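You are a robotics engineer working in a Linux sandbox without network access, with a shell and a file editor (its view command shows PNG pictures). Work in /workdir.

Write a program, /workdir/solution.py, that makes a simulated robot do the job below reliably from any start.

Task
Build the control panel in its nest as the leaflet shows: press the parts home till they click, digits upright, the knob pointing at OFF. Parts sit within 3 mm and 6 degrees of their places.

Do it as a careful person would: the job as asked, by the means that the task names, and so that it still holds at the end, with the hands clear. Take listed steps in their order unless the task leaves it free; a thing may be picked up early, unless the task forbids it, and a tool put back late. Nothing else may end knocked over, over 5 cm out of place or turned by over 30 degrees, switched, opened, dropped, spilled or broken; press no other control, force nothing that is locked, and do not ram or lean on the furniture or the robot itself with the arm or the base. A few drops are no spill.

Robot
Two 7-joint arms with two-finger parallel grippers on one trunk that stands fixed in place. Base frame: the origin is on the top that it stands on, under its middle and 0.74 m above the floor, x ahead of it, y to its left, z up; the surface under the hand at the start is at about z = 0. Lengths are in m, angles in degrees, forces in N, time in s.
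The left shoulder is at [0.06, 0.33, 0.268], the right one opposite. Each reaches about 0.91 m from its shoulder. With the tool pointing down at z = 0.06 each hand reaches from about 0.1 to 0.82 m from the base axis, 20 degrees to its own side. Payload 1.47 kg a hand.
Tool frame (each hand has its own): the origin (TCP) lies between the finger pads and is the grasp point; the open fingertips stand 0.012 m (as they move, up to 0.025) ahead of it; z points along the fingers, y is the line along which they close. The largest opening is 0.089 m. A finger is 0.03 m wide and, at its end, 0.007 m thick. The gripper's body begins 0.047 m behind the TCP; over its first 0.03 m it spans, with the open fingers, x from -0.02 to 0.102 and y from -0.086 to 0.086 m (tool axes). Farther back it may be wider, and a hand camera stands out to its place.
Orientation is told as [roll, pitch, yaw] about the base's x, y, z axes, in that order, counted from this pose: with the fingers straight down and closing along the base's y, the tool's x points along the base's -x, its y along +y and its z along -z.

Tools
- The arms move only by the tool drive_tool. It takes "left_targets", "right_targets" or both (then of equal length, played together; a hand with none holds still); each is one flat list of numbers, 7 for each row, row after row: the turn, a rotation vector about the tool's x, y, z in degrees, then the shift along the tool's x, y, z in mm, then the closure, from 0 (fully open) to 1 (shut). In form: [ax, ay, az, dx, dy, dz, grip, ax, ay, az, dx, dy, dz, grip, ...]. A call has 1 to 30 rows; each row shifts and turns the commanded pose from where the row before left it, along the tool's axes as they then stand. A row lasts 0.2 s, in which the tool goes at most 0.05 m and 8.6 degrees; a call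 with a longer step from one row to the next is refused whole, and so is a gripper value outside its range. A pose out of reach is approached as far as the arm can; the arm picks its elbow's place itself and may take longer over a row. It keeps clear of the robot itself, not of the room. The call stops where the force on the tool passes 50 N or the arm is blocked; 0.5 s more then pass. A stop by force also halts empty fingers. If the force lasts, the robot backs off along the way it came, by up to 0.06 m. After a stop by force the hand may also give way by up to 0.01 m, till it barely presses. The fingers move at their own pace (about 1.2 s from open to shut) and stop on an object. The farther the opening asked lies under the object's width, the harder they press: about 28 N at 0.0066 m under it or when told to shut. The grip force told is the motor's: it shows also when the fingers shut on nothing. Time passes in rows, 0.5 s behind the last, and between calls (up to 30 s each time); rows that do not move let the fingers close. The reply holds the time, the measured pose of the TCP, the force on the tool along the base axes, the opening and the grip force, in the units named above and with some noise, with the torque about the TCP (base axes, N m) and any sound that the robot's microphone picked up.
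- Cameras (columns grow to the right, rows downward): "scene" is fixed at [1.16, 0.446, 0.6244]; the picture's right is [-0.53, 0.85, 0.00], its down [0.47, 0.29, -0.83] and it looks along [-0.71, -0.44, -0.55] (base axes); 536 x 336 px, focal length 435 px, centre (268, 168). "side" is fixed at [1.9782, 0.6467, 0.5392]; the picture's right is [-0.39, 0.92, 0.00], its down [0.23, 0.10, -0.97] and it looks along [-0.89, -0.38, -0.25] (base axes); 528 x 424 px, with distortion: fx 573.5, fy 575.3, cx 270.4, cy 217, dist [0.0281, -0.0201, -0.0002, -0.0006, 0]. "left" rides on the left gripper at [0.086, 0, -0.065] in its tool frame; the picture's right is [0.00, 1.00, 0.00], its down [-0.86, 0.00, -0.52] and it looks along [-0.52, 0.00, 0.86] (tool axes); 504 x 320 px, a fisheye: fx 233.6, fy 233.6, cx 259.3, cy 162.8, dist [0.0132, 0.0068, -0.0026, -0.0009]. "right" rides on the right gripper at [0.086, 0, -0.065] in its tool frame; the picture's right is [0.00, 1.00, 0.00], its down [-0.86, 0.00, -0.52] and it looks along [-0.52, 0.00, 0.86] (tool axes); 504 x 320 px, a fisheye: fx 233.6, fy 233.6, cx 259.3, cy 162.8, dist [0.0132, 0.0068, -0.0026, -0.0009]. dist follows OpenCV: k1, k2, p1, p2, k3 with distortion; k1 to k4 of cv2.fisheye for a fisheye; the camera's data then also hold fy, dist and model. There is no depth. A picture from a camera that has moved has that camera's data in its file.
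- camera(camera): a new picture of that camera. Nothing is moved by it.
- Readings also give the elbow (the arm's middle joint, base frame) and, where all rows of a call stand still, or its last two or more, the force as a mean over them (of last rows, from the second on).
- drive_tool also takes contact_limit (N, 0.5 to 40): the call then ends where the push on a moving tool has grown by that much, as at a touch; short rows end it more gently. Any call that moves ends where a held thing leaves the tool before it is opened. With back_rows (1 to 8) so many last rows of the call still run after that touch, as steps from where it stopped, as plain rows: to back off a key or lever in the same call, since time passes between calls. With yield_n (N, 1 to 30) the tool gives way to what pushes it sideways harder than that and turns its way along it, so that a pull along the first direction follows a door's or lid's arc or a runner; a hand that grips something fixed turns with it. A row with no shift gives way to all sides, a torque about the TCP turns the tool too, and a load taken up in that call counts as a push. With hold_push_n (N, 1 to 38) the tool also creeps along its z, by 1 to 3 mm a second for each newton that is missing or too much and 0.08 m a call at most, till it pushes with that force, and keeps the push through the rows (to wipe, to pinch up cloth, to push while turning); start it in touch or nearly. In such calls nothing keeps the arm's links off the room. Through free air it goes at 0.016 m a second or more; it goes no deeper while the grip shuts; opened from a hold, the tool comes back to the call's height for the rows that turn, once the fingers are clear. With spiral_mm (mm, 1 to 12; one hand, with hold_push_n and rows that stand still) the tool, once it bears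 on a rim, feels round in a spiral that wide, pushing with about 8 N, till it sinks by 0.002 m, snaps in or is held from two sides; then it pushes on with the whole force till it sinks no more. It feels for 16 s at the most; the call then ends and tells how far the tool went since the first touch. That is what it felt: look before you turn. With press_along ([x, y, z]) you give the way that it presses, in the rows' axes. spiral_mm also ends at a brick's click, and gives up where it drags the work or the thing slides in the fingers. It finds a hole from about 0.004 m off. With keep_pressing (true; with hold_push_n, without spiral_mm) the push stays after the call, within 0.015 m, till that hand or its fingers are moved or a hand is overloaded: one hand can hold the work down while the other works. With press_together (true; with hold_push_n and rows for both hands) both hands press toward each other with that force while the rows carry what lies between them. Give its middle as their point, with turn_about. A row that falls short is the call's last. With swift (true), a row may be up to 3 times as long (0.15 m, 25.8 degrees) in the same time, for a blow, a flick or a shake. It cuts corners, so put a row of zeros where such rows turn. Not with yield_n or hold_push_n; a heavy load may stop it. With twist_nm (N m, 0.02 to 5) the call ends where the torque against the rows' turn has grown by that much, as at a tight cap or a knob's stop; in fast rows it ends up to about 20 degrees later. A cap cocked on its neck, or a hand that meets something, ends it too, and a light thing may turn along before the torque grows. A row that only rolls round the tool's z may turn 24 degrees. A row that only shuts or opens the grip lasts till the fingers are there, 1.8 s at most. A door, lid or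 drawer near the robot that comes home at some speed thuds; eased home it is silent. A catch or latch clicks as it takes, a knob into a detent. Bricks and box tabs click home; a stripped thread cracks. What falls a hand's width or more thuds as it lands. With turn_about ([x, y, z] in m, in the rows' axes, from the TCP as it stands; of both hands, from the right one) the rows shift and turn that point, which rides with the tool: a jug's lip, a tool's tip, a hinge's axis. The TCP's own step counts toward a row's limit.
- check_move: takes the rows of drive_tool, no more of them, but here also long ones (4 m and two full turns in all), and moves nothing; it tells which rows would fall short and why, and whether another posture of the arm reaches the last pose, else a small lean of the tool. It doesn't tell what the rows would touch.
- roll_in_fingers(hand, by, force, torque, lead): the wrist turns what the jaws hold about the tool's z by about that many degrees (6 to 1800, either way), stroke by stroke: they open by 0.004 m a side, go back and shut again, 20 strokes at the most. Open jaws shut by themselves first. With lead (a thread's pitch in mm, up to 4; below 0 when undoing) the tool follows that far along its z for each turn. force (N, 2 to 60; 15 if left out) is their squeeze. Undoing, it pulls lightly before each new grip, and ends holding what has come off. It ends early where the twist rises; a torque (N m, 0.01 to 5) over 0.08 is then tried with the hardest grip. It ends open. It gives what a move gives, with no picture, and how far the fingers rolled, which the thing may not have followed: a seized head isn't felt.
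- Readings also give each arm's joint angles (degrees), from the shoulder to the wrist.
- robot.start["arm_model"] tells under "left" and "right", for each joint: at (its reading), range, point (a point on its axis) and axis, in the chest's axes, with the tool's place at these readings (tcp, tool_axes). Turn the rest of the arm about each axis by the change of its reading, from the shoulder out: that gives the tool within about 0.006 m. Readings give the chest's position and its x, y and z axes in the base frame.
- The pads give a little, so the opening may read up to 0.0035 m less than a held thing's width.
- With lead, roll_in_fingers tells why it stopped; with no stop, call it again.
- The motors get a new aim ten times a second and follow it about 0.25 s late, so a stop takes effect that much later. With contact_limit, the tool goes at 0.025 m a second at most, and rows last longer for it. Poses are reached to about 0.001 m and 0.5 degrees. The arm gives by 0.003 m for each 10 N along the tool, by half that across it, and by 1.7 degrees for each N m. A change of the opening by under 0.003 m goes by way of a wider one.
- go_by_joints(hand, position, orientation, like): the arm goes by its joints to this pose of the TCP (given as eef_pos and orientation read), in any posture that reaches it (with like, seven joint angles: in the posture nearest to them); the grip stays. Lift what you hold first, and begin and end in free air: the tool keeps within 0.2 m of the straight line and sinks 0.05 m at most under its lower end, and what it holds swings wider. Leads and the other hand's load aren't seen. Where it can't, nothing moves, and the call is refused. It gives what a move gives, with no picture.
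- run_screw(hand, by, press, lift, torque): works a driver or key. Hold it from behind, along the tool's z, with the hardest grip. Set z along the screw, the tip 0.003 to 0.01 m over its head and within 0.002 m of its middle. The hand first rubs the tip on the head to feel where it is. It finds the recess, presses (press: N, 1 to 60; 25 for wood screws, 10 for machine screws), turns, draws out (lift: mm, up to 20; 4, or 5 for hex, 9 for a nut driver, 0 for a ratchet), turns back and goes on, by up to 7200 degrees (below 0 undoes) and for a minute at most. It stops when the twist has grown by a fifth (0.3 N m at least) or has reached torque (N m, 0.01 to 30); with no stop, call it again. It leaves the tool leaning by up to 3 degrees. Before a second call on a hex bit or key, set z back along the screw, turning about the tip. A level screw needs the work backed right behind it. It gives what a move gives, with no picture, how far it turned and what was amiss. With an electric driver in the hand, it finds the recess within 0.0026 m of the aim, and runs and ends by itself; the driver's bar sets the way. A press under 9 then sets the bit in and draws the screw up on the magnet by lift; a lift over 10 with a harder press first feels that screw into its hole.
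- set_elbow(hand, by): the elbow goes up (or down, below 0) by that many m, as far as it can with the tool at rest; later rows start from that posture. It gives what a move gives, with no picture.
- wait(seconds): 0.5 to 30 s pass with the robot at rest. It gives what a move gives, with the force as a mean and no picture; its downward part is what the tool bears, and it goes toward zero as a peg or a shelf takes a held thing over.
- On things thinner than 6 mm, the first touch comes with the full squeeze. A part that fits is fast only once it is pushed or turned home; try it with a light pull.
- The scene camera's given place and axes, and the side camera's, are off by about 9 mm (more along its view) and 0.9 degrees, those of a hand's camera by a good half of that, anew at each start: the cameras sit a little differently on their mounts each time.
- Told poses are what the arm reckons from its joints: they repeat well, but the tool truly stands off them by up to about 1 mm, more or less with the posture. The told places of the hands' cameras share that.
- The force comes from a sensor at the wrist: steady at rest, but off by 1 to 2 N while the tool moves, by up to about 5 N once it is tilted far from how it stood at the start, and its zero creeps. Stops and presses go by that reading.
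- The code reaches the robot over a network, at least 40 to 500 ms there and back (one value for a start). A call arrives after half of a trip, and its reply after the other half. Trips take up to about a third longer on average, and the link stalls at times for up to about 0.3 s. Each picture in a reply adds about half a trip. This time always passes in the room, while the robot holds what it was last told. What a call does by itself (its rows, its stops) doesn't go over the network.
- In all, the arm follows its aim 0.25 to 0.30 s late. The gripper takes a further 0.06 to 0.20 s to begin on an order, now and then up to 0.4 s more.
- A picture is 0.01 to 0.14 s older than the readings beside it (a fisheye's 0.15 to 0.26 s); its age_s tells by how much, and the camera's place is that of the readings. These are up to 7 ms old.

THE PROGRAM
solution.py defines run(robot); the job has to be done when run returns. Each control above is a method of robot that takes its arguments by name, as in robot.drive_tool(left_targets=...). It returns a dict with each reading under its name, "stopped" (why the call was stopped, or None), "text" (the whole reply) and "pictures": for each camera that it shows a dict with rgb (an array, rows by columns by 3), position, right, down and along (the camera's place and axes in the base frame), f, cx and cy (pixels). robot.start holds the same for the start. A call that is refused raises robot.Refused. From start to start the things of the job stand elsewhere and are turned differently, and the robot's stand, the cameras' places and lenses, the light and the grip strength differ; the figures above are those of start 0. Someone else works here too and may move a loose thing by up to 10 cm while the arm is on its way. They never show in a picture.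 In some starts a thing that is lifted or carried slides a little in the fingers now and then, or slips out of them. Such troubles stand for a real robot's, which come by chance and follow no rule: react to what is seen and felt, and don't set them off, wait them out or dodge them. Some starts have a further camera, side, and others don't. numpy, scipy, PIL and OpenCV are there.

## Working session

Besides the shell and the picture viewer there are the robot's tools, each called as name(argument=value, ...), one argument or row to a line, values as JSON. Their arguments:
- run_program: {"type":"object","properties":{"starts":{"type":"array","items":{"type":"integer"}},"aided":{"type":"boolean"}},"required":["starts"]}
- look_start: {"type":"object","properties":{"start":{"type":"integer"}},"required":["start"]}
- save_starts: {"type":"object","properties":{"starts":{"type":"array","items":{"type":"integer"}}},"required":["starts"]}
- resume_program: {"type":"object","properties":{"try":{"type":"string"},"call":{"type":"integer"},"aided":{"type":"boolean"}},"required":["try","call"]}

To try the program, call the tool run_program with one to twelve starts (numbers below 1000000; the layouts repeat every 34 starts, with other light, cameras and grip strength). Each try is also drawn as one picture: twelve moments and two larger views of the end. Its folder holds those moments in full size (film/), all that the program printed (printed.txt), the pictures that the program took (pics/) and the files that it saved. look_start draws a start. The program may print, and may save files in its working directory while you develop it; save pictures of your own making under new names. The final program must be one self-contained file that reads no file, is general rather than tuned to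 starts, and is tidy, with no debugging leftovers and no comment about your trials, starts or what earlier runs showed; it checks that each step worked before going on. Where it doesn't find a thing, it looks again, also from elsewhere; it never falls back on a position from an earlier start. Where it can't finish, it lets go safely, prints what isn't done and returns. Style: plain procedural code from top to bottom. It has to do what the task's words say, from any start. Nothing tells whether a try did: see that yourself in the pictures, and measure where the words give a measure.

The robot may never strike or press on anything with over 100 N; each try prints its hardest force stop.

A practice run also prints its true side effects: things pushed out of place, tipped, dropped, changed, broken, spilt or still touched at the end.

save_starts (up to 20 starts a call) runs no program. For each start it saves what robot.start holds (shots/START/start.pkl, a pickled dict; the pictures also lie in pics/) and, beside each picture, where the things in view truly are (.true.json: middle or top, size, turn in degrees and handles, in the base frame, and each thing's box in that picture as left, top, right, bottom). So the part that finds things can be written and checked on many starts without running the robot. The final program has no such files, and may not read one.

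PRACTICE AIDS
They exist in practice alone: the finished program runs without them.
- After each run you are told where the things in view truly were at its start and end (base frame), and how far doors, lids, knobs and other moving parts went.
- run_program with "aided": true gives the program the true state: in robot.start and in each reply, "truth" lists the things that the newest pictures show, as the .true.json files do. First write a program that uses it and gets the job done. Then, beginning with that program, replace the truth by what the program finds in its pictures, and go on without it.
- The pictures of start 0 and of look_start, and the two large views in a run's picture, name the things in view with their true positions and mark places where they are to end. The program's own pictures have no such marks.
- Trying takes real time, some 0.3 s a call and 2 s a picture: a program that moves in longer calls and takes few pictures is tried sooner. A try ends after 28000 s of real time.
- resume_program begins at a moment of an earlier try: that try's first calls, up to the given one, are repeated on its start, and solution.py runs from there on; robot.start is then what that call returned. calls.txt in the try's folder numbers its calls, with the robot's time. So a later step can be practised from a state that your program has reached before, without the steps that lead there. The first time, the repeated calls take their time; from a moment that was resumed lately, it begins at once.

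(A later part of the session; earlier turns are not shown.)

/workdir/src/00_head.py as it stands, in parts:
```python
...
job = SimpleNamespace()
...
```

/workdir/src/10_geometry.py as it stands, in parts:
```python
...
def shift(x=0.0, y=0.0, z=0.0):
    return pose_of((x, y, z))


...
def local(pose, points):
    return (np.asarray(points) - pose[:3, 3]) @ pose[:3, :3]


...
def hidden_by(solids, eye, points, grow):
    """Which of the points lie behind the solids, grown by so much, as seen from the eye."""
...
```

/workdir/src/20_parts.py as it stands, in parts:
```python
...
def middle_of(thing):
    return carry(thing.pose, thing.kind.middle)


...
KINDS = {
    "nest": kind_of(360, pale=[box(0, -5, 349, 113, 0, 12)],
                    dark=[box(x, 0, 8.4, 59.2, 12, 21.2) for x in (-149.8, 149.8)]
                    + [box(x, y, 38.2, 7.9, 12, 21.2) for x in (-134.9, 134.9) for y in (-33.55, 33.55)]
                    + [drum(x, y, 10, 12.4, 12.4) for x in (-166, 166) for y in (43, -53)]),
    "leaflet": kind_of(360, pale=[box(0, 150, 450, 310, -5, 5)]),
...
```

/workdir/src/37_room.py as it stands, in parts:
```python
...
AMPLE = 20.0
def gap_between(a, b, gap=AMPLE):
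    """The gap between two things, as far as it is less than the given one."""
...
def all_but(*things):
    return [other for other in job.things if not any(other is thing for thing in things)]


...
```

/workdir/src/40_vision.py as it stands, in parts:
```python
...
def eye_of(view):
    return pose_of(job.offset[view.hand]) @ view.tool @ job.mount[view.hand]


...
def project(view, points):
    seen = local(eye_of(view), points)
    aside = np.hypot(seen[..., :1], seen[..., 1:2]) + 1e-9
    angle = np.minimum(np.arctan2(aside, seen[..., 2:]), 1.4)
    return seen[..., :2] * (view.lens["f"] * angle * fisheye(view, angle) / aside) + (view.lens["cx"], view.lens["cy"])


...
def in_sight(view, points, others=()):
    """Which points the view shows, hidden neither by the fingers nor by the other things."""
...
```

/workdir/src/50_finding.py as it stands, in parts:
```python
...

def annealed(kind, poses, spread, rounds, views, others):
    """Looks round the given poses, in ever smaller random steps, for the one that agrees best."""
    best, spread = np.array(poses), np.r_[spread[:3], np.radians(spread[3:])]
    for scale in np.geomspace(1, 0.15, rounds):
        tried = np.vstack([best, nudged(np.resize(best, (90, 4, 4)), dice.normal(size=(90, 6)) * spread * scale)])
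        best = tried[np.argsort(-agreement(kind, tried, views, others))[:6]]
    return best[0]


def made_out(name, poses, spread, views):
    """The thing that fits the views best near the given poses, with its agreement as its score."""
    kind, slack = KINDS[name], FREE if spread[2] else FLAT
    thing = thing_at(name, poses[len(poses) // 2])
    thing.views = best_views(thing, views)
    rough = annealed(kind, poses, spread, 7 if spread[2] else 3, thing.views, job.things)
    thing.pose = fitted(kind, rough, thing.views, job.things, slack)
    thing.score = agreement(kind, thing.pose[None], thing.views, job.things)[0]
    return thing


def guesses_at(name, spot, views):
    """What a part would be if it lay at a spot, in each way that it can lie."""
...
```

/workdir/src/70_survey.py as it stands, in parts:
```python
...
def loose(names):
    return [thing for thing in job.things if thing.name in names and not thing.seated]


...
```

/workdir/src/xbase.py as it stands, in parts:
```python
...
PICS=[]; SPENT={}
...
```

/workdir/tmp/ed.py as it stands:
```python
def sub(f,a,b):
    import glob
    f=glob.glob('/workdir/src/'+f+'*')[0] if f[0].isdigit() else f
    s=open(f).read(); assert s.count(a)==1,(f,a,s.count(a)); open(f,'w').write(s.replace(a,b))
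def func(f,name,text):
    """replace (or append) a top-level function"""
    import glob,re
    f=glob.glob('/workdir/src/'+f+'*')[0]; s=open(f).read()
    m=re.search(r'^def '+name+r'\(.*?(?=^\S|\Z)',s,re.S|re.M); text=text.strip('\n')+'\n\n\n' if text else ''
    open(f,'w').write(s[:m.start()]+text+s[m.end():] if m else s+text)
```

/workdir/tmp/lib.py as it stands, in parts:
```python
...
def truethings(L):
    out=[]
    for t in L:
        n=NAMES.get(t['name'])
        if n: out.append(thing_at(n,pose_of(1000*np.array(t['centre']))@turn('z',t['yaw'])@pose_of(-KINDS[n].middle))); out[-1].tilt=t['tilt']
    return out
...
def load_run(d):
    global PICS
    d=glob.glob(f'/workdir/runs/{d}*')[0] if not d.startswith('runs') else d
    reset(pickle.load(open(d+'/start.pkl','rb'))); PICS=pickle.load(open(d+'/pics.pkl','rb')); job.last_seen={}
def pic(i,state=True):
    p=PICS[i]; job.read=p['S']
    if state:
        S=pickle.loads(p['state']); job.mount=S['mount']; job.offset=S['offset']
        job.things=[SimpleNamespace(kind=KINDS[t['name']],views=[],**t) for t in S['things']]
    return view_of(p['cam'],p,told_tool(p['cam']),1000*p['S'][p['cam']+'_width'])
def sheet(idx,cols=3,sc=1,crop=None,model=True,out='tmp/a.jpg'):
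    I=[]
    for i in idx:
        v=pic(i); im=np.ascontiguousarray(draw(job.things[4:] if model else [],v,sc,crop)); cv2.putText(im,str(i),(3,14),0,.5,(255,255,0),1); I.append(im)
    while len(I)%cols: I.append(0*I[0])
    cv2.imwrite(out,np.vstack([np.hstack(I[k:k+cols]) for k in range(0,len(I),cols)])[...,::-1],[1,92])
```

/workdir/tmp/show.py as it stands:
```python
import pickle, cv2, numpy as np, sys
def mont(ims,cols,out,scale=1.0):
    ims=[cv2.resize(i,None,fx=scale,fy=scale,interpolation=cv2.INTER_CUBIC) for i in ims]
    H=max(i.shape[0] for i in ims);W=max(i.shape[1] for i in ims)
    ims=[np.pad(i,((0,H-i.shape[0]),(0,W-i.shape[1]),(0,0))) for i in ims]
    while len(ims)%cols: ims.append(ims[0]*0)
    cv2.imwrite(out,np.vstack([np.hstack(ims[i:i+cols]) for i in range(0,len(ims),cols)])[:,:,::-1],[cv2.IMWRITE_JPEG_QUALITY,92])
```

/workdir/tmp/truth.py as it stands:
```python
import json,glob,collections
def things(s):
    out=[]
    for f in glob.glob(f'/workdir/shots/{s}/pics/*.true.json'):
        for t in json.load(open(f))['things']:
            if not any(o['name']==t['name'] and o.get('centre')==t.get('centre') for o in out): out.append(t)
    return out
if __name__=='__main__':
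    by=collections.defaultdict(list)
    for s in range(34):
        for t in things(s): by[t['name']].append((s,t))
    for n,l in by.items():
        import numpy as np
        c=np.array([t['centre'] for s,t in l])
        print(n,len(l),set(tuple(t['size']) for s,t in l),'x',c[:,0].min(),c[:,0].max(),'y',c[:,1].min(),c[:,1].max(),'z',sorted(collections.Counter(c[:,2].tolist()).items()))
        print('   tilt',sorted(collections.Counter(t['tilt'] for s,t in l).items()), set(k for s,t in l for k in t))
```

View /workdir/tmp/a.jpg

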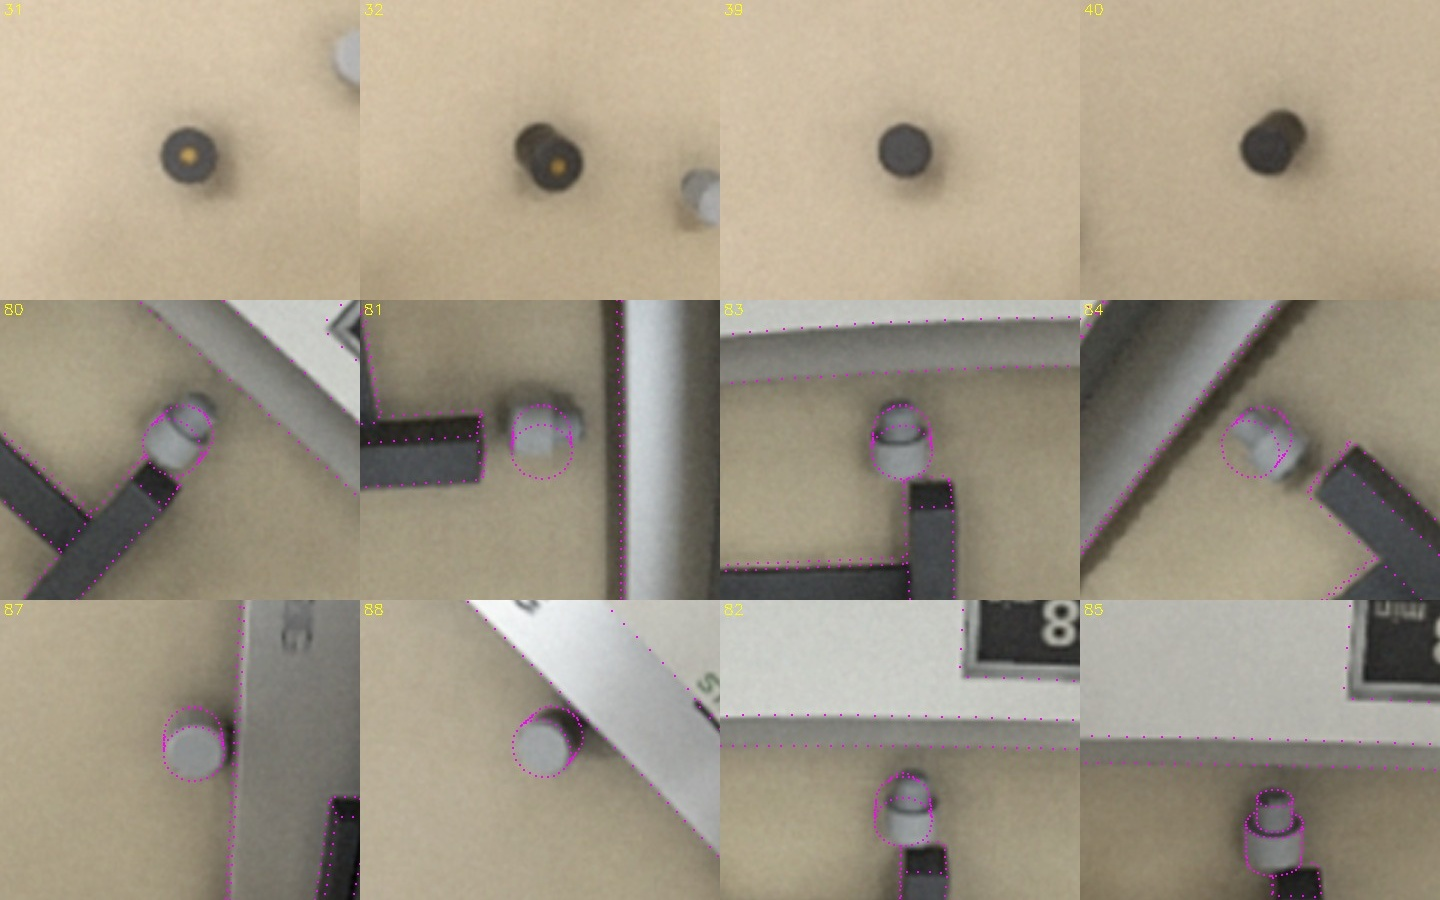

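```bash
cd /workdir && grep -E '^(29[0-5]|47[3-6]) ' runs/022_start33/trace.txt | cut -c1-220; grep -E '^(28|29)[0-9]/' runs/022_start33/printed.txt; python - <<'EOF'
exec(open('tmp/lib.py').read())
load_run('022_start33'); sheet([30,35,45,54,68,73,78,86],4,3,(200,190,320,290),True,'tmp/a.jpg')
PAL=np.array([(120,100,60),(255,255,255),(0,0,0),(0,200,0),(0,255,255),(0,0,255),(255,0,0)])
I=[cv2.resize(np.clip(pic(i).colours[90:190,200:320]@PAL,0,255).astype('u1'),None,fx=3,fy=3,interpolation=0)[...,::-1] for i in (80,81,84,87)]
cv2.imwrite('tmp/a.jpg',np.vstack([cv2.imread('tmp/a.jpg'),np.hstack(I)]))
EOF
```

```text
290 drive l {} [ 217.5 -202.6   60.3] [-12.1, 0.0, 165.9] w 74.0 F [-0.1, 0.1, -0.3] [ 55  39  26  93 -24  64  76]  
291 drive l {} [ 217.5 -202.6   60.2] [-12.1, 0.0, 166.4] w 74.0 F [-0.1, -0.3, -0.2] [ 55  39  26  93 -24  64  76]  
292 drive l {'contact_limit': 6} [ 219.8 -197.2   33.5] [-12.1, 0.0, 166.4] w 74.0 F [0.1, 0.1, -0.1] [ 55  40  25  95 -25  61  77]  
293 drive l {} [ 219.8 -197.3   33.6] [-12.5, 0.4, 166.4] w 58.1 F [0.4, -0.3, -0.2] [ 55  40  25  95 -25  61  77]  
294 drive l {} [ 216.5 -210.8   97.7] [-12.4, 0.4, 166.4] w 50.0 F [-0.3, -0.3, -0.5] [ 56  37  26  90 -22  70  76]  
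295 go_by l {} [ 217.  -210.9   97.3] [-12.5, 0.4, 166.4] w 50.0 F [0.6, 0.1, 0.1] [ 56  37  26  89 -22  70  75] stopped (left hand): the held thing left the tool; the commanded pose is now the measured one 
473 drive r {'contact_limit': 6} [317.8  80.5  35.8] [0.4, 0.2, 88.7] w 24.4 F [-0.2, 0.2, 0.4] [ 56  21   2 125  -1  34 150]  
474 drive r {} [317.6  80.4  36. ] [0.4, 0.2, 88.2] w 14.1 F [-0.1, 0.2, 0.4] [ 56  21   2 125  -1  34 150]  
475 drive r {} [317.6  79.8 101. ] [0.4, 0.2, 88.2] w 14.1 F [-0.3, 0.3, 0.1] [ 56  13   2 123   0  44 150]  
476 go_by r {} [352.4  23.7 136.5] [-0.1, -0.2, 168.1] w 5.9 F [-0.5, 0.0, 0.2] [ 44   5   7 127   0  48  63] stopped (right hand): the held thing left the tool; the commanded pose is now the measured one 
282/58 FASCIA [209. -187.6 5.5] yaw -13.8 tilt 12.0 0.92 0 529
288/59  hover [0.1 -0.7 -0. 0.2 0. -0. ] [0.9]
293/59  grip [0.6 -0.5 0.6 0.2 -0.4 0.2] 0.1
294/59 HITCH the fascia slipped out of the fingers
295/59 HITCH the left arm was stopped on its way
```

View /workdir/tmp/a.jpg

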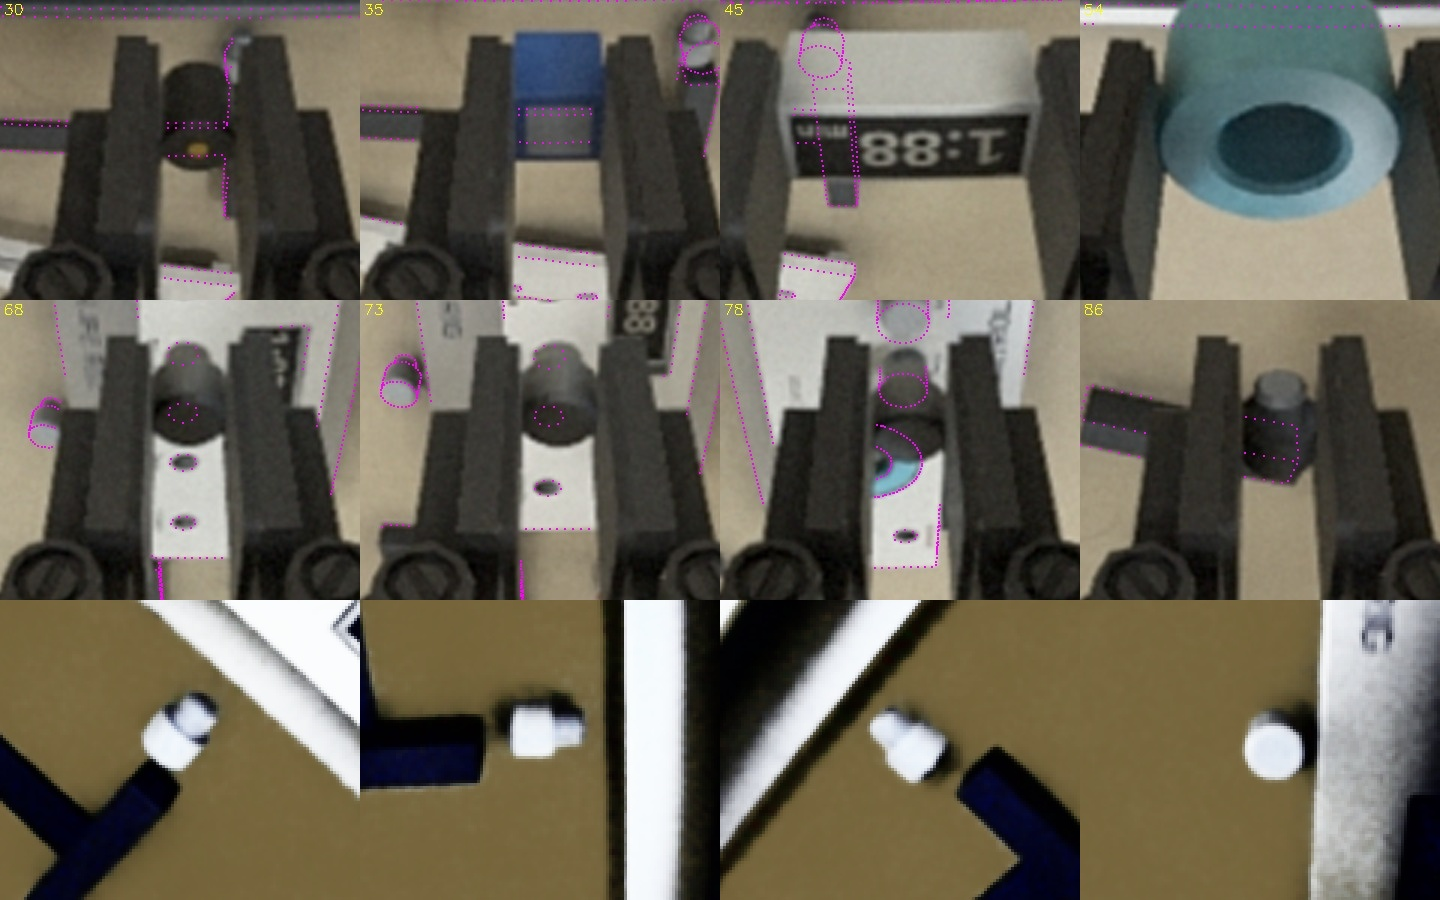

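```bash
cd /workdir && grep -E '^(44[7-9]|45[0-7]) ' runs/022_start33/trace.txt | cut -c1-150; python - <<'EOF'
exec(open('tmp/lib.py').read())
load_run('022_start33')
for i in (85,86,87,88): print(i,[(t['centre'],t['tilt'],t['foot_top_z']) for t in PICS[i]['truth'] if 'grey' in t['name'] and t['centre'][1]<-0.03])
EOF
```

```text
447 drive l {'contact_limit': 6} [347.9 -70.7  26. ] [-0.2, 0.0, -89.5] w 30.0 F [0.1, 0.2, 0.0] [ 54  23   1 123   0  34 145]  
448 drive l {} [347.9 -70.6  26.2] [0.1, -0.4, -89.5] w 13.7 F [-0.1, 0.1, 0.3] [ 54  23   1 124   0  33 145]  
449 drive l {} [347.2 -70.8  91.7] [0.0, -0.1, -89.5] w 13.7 F [-0.3, -0.2, 0.0] [ 54  15   1 122   0  43 145]  
450 go_by l {} [ 436.7 -124.8   91. ] [-0.1, -0.2, -164.7] w 13.7 F [-0.6, -0.2, -0.2] [50 32  1 97  0 52 66]  
453 drive l {} [ 437.8 -125.1   51.1] [0.2, -2.9, -163.9] w 13.7 F [-0.5, 0.0, -0.1] [48 36  2 96  2 48 64]  
454 drive l {'contact_limit': 3} [ 437.9 -124.9   37.9] [0.2, -3.4, -163.9] w 13.7 F [-0.1, -0.4, 0.5] [47 38  2 96  2 47 64] stopped in row 9 (left h
455 drive l {} [ 437.8 -124.9   37.8] [0.2, -3.4, -163.9] w 29.6 F [-0.1, -0.1, -0.1] [47 38  2 96  2 47 64]  
456 drive l {} [ 437.7 -125.   102.7] [0.2, -3.4, -163.9] w 29.6 F [-0.4, 0.2, 0.0] [47 32  2 94  2 55 64]  
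457 go_by l {} [301.7  72.6 101.1] [0.3, -1.7, -179.9] w 29.6 F [-0.2, 0.1, -0.4] [ 48  -9  -1 150   2  40  45]  
85 [([0.347, -0.071, 0.007], 90, [-0.003, 0.017])]
86 [([0.437, -0.125, 0.072], 91, [0.062, 0.082])]
87 [([0.391, -0.174, 0.009], 180, [0.0, 0.018])]
88 [([0.391, -0.174, 0.009], 180, [0.0, 0.018])]
```

```bash
cd /workdir
cat > tmp/p.py <<'EOF'
exec(open('tmp/ed.py').read())
sub('50','def annealed','''def overlap(thing):
    """How well a small thing's outline and the patch of its colours cover each other in its views (0 to 1)."""
    span = np.arange(-thing.kind.size[0] / 2 - 8, thing.kind.size[0] / 2 + 8, 0.7)
    across, common, either = np.dstack(np.meshgrid(span, span, [0])).reshape(-1, 3), 0, 1
    for view in thing.views:
        eye = eye_of(view)
        points = middle_of(thing) + across @ eye[:3, :3].T
        points = points[in_sight(view, points, job.things)]
        x, y = np.rint(project(view, points)).astype(int).T
        own = view.colours[y, x][:, np.unique(thing.kind.colours)].sum(1)
        beyond = points + (points - eye[:3, 3]) / 4
        inside = hidden_by(thing.kind.solids, local(thing.pose, eye[:3, 3]), local(thing.pose, beyond), 0)
        for other in job.things:
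            if gap_between(thing, other) < AMPLE:
                own[~inside & hidden_by(other.kind.solids, local(other.pose, eye[:3, 3]), local(other.pose, beyond), 1)] = 0
        common, either = common + own @ inside, either + np.maximum(own, inside).sum()
    return common / either


def annealed''')
sub('50','''    return thing


def guesses_at''','''    thing.iou = 0 if kind.large else overlap(thing)
    return thing


def guesses_at''')
EOF
python tmp/p.py; cat > tmp/t6.py <<'EOF'
# scores of all rests at each close look of finished runs
exec(open('tmp/lib.py').read())
import re
def one(d):
  load_run(d); out=[]
  for l in open(d+('/log.txt' if os.path.exists(d+'/log.txt') else '/printed.txt')):
    m=re.match(r'\d+/(\d+) ([A-Z ]+) \[ *(\S+) +(\S+)',l)
    if not m or KINDS[m[2].lower()].large: continue
    i,n,xy=int(m[1]),m[2].lower(),np.array([float(m[3]),float(m[4])])
    job.views=[pic(i-2),pic(i-1)]; t=min(truethings(PICS[i-1]['truth']),key=lambda t:norm(middle_of(t)[:2]-xy))
    job.things=all_but(min(loose([n]),key=lambda t:norm(middle_of(t)[:2]-xy)))
    G=guesses_at(n,shift(*(middle_of(t)[:2] if t.name==n else xy)),job.views)
    out.append(f"{i} {n[:6]} true {t.tilt}: "+'  '.join(f"{g.score:.2f}/{g.iou:.2f}" for g in G))
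  return '\n'.join(out)
from multiprocessing import Pool
print(*Pool(2).map(one,sorted(glob.glob('runs/'+sys.argv[1])),1),sep='\n')
EOF
python tmp/t6.py '022*'
```

```text
33 buzzer true 0: 0.78/0.72  0.59/0.55  0.78/0.72
37 buzzer true 90: 0.62/0.60  0.72/0.66  0.68/0.60
29 buzzer true 0: 0.78/0.57  0.70/0.61  0.74/0.57
34 relay true 0: 0.71/0.52  0.45/0.53  0.58/0.52  0.49/0.52
39 relay true 0: 0.67/0.51  0.40/0.51  0.54/0.51  0.46/0.52
44 displa true 0: 0.66/0.77  0.43/0.77  0.51/0.77  0.27/0.41
49 ring true 0: 0.90/0.74  0.39/0.41  0.73/0.73
53 ring true 0: 0.80/0.64  0.38/0.53  0.63/0.64
67 grey b true 0: 0.61/0.58  0.39/0.37  0.49/0.49
72 grey b true 0: 0.67/0.69  0.45/0.51  0.56/0.59
77 grey b true 0: 0.62/0.59  0.39/0.33  0.44/0.46
82 grey b true 90: 0.50/0.54  0.50/0.58  0.49/0.55
85 grey b true 90: 0.46/0.54  0.47/0.58  0.46/0.55
89 grey b true 0: 0.59/0.58  0.42/0.42  0.46/0.48
```

```bash
cd /workdir; ls; ls src tmp; wc -l src/*.py
```

```text
old
pics
runs
shots
solution.py
src
start0
tmp
src:
00_head.py
10_geometry.py
20_parts.py
30_arms.py
35_gripper.py
37_room.py
40_vision.py
50_finding.py
60_moves.py
70_survey.py
75_grips.py
80_handling.py
xbase.py

tmp:
a.jpg
all10.pkl
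all16.pkl
all21.pkl
all22.pkl
all24.pkl
all26.pkl
all28.pkl
all33.pkl
all8.pkl
all9.pkl
arm.py
b.jpg
big10.pkl
big16.pkl
big21.pkl
big22.pkl
big24.pkl
big26.pkl
big28.pkl
big33.pkl
big8.pkl
big9.pkl
c.jpg
cal1.py
cam.py
e1.py
e2.py
e3.py
ed.py
ev.py
fake.py
far.py
job.pkl
kin.py
lib.py
m0.jpg
m12.jpg
m18.jpg
m24.jpg
m30.jpg
m6.jpg
meas.py
mk.sh
mont.py
o0.jpg
o1.jpg
o2.jpg
ortho.py
p.py
s0_left.png
s0_right.png
s0_scene.png
s0_side.png
show.py
t.py
t2.py
t3.py
t4.py
t5.py
t6.py
truth.py
v.py
v14.pkl
vw.py
   19 src/00_head.py
  127 src/10_geometry.py
   96 src/20_parts.py
   73 src/30_arms.py
   19 src/35_gripper.py
   67 src/37_room.py
  183 src/40_vision.py
  143 src/50_finding.py
  148 src/60_moves.py
  108 src/70_survey.py
  143 src/75_grips.py
  146 src/80_handling.py
   40 src/xbase.py
 1312 total
```

```bash
cd /workdir; cat src/00*.py src/10*.py src/20*.py
```

```text
"""Builds the control panel in its nest, step by step as the leaflet shows.

Lengths are in mm and angles in degrees. A pose is a 4 x 4 matrix in the base frame.
"""
from functools import lru_cache
from heapq import heappop, heappush
from itertools import islice, product
from types import SimpleNamespace

import cv2
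import numpy as np
from numpy.linalg import inv, norm
from scipy.spatial.transform import Rotation

# The robot, its newest readings and all that is known of the bench.
job = SimpleNamespace()
dice = np.random.default_rng(1)


# ------------------------------------------------------------------ geometry

def pose_of(position=(0.0, 0.0, 0.0), rotation=np.eye(3)):
    pose = np.zeros(np.shape(position)[:-1] + (4, 4))
    pose[..., :3, :3], pose[..., :3, 3], pose[..., 3, 3] = rotation[..., :3, :3], position, 1
    return pose


def turn(axes, degrees):
    return pose_of(rotation=Rotation.from_euler(axes, degrees, degrees=True).as_matrix())


def shift(x=0.0, y=0.0, z=0.0):
    return pose_of((x, y, z))


def carry(pose, points):
    """Points of a pose's own frame, in the frame that the pose is given in."""
    return np.asarray(points) @ pose[:3, :3].T + pose[:3, 3]


def local(pose, points):
    return (np.asarray(points) - pose[:3, 3]) @ pose[:3, :3]


def nudged(pose, step):
    """The pose shifted by step[:3] and turned on the spot by the rotation vector step[3:]."""
    return pose_of(pose[..., :3, 3] + step[..., :3], Rotation.from_rotvec(step[..., 3:]).as_matrix() @ pose[..., :3, :3])


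def difference(a, b):
    """The step that takes pose a to pose b."""
    return np.r_[b[:3, 3] - a[:3, 3], Rotation.from_matrix(b[:3, :3] @ a[:3, :3].T).as_rotvec()]


def yaw_of(pose):
    return np.degrees(np.arctan2(pose[1, 0], pose[0, 0]))


def tilt_of(pose):
    return np.degrees(np.arccos(np.clip(pose[2, 2], -1, 1)))


def wrapped(degrees, period=360.0):
    return (degrees + period / 2) % period - period / 2


def unit(vectors):
    return vectors / (norm(vectors, axis=-1, keepdims=True) + 1e-12)


def box(x, y, length, width, bottom, top):
    """A solid is (is it round, centre, half sizes), upright in its thing's frame."""
    return False, np.array([x, y, (bottom + top) / 2]), np.array([length, width, top - bottom]) / 2


def drum(x, y, diameter, bottom, top):
    return (True,) + box(x, y, diameter, diameter, bottom, top)[1:]


def gap_to(solids, points):
    """Signed distance from each point to the nearest of the solids."""
    is_round, centre, half = (np.array(values).T[..., None] for values in zip(*solids))
    x, y, z = np.abs(points.reshape(-1, 3).T[:, None] - centre)
    over = np.array([np.where(is_round, np.sqrt(x * x + y * y), x), np.where(is_round, 0, y), z]) - half
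    return (np.sqrt((np.maximum(over, 0) ** 2).sum(0)) + np.minimum(over.max(0), 0)).min(0).reshape(points.shape[:-1])


def hidden_by(solids, eye, points, grow):
    """Which of the points lie behind the solids, grown by so much, as seen from the eye."""
    ray = points - eye + 1e-7
    hidden = np.zeros(ray.shape[:-1], bool)
    for is_round, centre, half in solids:
        start, half, enter, leave = eye - centre, half + grow, 0, 1
        if is_round:
            square = ray[..., 0] ** 2 + ray[..., 1] ** 2
            along = ray[..., 0] * start[..., 0] + ray[..., 1] * start[..., 1]
            root = np.sqrt(np.maximum(along ** 2 - square * ((start[..., :2] ** 2).sum(-1) - half[0] ** 2), 0))
            enter, leave = np.maximum((-along - root) / square, 0), np.minimum((-along + root) / square, 1)
        for axis in range(2 * is_round, 3):
            middle, span = -start[..., axis] / ray[..., axis], half[axis] / np.abs(ray[..., axis])
            enter, leave = np.maximum(enter, middle - span), np.minimum(leave, middle + span)
        hidden |= enter < leave
    return hidden


def edges_of(solids, spacing):
    """Points along the solids' edges, and the edges' directions there. A flat solid is one outline."""
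    points, directions = [], []
    for is_round, centre, half in solids:
        levels = (-half[2], half[2]) if half[2] else (0.0,)
        if is_round:
            angle = np.linspace(0, 2 * np.pi, max(8, int(2 * np.pi * half[0] / spacing)), endpoint=False)
            for z in levels:
                points.append(centre + np.c_[half[0] * np.cos(angle), half[0] * np.sin(angle), 0 * angle + z])
                directions.append(np.c_[-np.sin(angle), np.cos(angle), 0 * angle])
            continue
        for axis in range(3 if half[2] > 2 else 2):
            count = max(3, int(2 * half[axis] / spacing))
            spans = [(-half[0], half[0]), (-half[1], half[1]), levels]
            spans[axis] = np.linspace(-half[axis], half[axis], 2 * count + 1)[1::2]
            points.append(centre + np.array(list(product(*spans))))
            directions.append(np.tile(np.eye(3)[axis], (len(points[-1]), 1)))
    return np.vstack(points), np.vstack(directions)


def flanks_of(solids, eye):
    """Points on the two lines where each round solid's wall turns away from the eye."""
    points = [np.zeros((0, 3))]
    for is_round, centre, half in solids:
        away = eye[:2] - centre[:2]
        if is_round and half[2] > 2 and norm(away) > 2 * half[0]:
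            heights = np.linspace(-half[2], half[2], int(1.3 * half[2]) + 2)[1:-1]
            for side in (-1, 1):
                angle = np.arctan2(away[1], away[0]) + side * np.arccos(half[0] / norm(away))
                points.append([centre + (half[0] * np.cos(angle), half[0] * np.sin(angle), z) for z in heights])
    return np.vstack(points)


def skin_of(solids, middle, size):
    """Points strewn over the surface of solids that fill a box of this middle and size, and the normals there."""
    points = middle + size * dice.uniform(-0.5, 0.5, (4000, 3))
    points = points[gap_to(solids, points) < 0][:300 if size[0] > 100 else 120]
    outward = unit(gap_to(solids, points[:, None] + 1e-3 * np.eye(3)) - gap_to(solids, points)[:, None])
    return points - gap_to(solids, points)[:, None] * outward, outward


# ------------------------------------------------------------------ the things on the bench
# A thing's frame has its origin under its middle. Seen from the panel's front, x is to the right.

# Means and spreads of the logarithms of green, red / green and blue / green, counted from the table's.
COLOURS = {
    "table": ((-0.1, 0.01, -0.02), (0.3, 0.035, 0.055)),
    "pale": ((0.15, -0.07, 0.16), (0.3, 0.05, 0.07)),
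    "dark": ((-0.95, -0.06, 0.13), (0.35, 0.09, 0.16)),
    "green": ((-0.4, -0.6, -0.2), (0.5, 0.25, 0.15)),
    "cyan": ((0.0, -0.45, 0.24), (0.4, 0.13, 0.08)),
    "blue": ((-0.7, -0.25, 0.56), (0.5, 0.16, 0.18)),
    "red": ((-0.7, 0.8, 0.05), (0.6, 0.27, 0.2)),
}


def kind_of(period, **paint):
    """A kind of thing from its solids, grouped by colour. Flat solids are marks on the others.

    The period is the turn after which it looks the same, 0 for a round thing.
    """
    shapes = [shape for group in paint.values() for shape in group]
    solids = [shape for shape in shapes if shape[2][2]]
    corners = np.array([centre + sign * half for _, centre, half in solids for sign in (-1, 1)])
    size, middle = np.ptp(corners, axis=0), (corners.min(0) + corners.max(0)) / 2
    skin, outward = skin_of(solids, middle, size)
    colours = np.full(len(skin), -1)
    for colour, group in paint.items():
        colours[gap_to(group, skin) < 0.1] = list(COLOURS).index(colour) if colour in COLOURS else -1
    return SimpleNamespace(solids=solids, size=size, middle=middle, period=period, large=size[0] > 100,
                           edges=edges_of(shapes, max(size.max() / 120, 3.0 if size[0] > 100 else 1.5)),
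                           skin=skin[colours >= 0], outward=outward[colours >= 0], colours=colours[colours >= 0])


def thing_at(name, pose, kind=None):
    return SimpleNamespace(name=name, pose=pose, kind=kind or KINDS[name], views=[], seated=False)


def middle_of(thing):
    return carry(thing.pose, thing.kind.middle)


def button(diameter):
    return [drum(0, 0, diameter, 7, 18), drum(0, 0, 8.6, 0, 7)]


BUTTON_XS = (-24, 2, 28, 54, 80, 118, -120)
KINDS = {
    "nest": kind_of(360, pale=[box(0, -5, 349, 113, 0, 12)],
                    dark=[box(x, 0, 8.4, 59.2, 12, 21.2) for x in (-149.8, 149.8)]
                    + [box(x, y, 38.2, 7.9, 12, 21.2) for x in (-134.9, 134.9) for y in (-33.55, 33.55)]
                    + [drum(x, y, 10, 12.4, 12.4) for x in (-166, 166) for y in (43, -53)]),
    "leaflet": kind_of(360, pale=[box(0, 150, 450, 310, -5, 5)]),
    "tray": kind_of(180, dark=[box(0, 0, 150, 70, 0, 12.5)]),
    "rack": kind_of(180, dark=[box(x, 0, 12, 68, 0, 15) for x in (-97, 97)] + [box(0, 0, 182, 16, 0, 3)]),
    "housing": kind_of(180, dark=[box(0, y, 290, 3, 0, 30) for y in (-27.5, 27.5)]
                       + [box(x, 0, 3, 52, 0, 30) for x in (-143.5, 143.5)] + [box(0, 0, 284, 52, 0, 3)]),
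    "board": kind_of(360, green=[box(0, 0, 283, 51, 0, 3)],
                     dark=[box(-118, 11, 20.8, 23, 3, 8.5), box(120, 11, 20.8, 23, 3, 8.5),
                           drum(88, 11, 19, 3, 8.5), box(40, 11, 49, 25, 3, 8.5)],
                     other=[box(-17.5, 8, 22, 20, 3, 20.5), drum(-72, 0, 20, 3, 21), drum(-72, 0, 6, 21, 41)]
                     + [drum(x, -16, 4, 7, 21.3) for x in BUTTON_XS]),
    "fascia": kind_of(360, pale=[box(0, 0, 290, 58, 6, 12)],
                      other=[drum(-72, 0, 42.6, 12, 12), box(40, 11, 44.6, 20.6, 12, 12)]
                      + [drum(x, -16, 9.3, 12, 12) for x in BUTTON_XS]),
    "buzzer": kind_of(0, dark=[drum(0, 0, 14, 0, 17)], other=[drum(0, 0, 4, 17, 17)]),
    "relay": kind_of(180, blue=[box(0, 0, 16, 18, 0, 17)], other=[box(0, 0, 11.5, 12.5, 17, 17)]),
    "display": kind_of(360, pale=[box(0, 0, 44, 20, 0, 20)], dark=[box(0, 0, 41, 17, 20, 20)]),
    "ring": kind_of(0, cyan=[drum(0, 0, 42, 0, 26)], other=[drum(0, 0, 21, 26, 26)]),
    "grey button": kind_of(0, pale=button(14)),
    "green button": kind_of(0, green=button(15)),
    "red button": kind_of(0, red=button(14)),
    "window": kind_of(180, dark=[box(0, 0, 50, 26, 4, 11)], other=[box(0, 0, 44, 20, 0, 4), box(0, 0, 42.7, 19, 11, 11)]),
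    "knob": kind_of(360, pale=[drum(0, 0, 35, 0, 20)], other=[box(0, 10.5, 2.5, 13, 20, 20)]),
}

# Where the parts belong in the nest's frame, in the order of the leaflet.
SEATS = [(name, shift(x, y, z)) for name, x, y, z in (
    ("housing", 0, 0, 12), ("board", 0, 0, 19.2),
    ("buzzer", 88, 11, 24), ("relay", 120, 11, 24), ("relay", -118, 11, 24),
    ("display", 40, 11, 24), ("ring", -72, 0, 22.2), ("fascia", 0, 0, 36),
    *[("grey button", x, -16, 40.5) for x in BUTTON_XS[:5]],
    ("green button", 118, -16, 40.5), ("red button", -120, -16, 40.5),
    ("window", 40, 11, 44), ("knob", -72, 0, 49))]
PARTS = [name for name, _ in SEATS]
SMALL_PARTS = [name for name in dict.fromkeys(PARTS) if not KINDS[name].large]
PERCHED = ("board", "fascia")
GAUDY = ("relay", "ring", "green button", "red button")


def rests_of(kind):
    """The poses in which a thing can lie with its middle above the origin, upright first."""
    tips = [(0, 0), (90, 0), (180, 0)] + [(0, 90)] * (not kind.solids[0][0])
    return [shift(z=np.abs(turn("xy", tip)[2, :3]) @ kind.size / 2) @ turn("xy", tip) @ pose_of(-kind.middle)
            for tip in tips[:1 if kind.large else None]]
```

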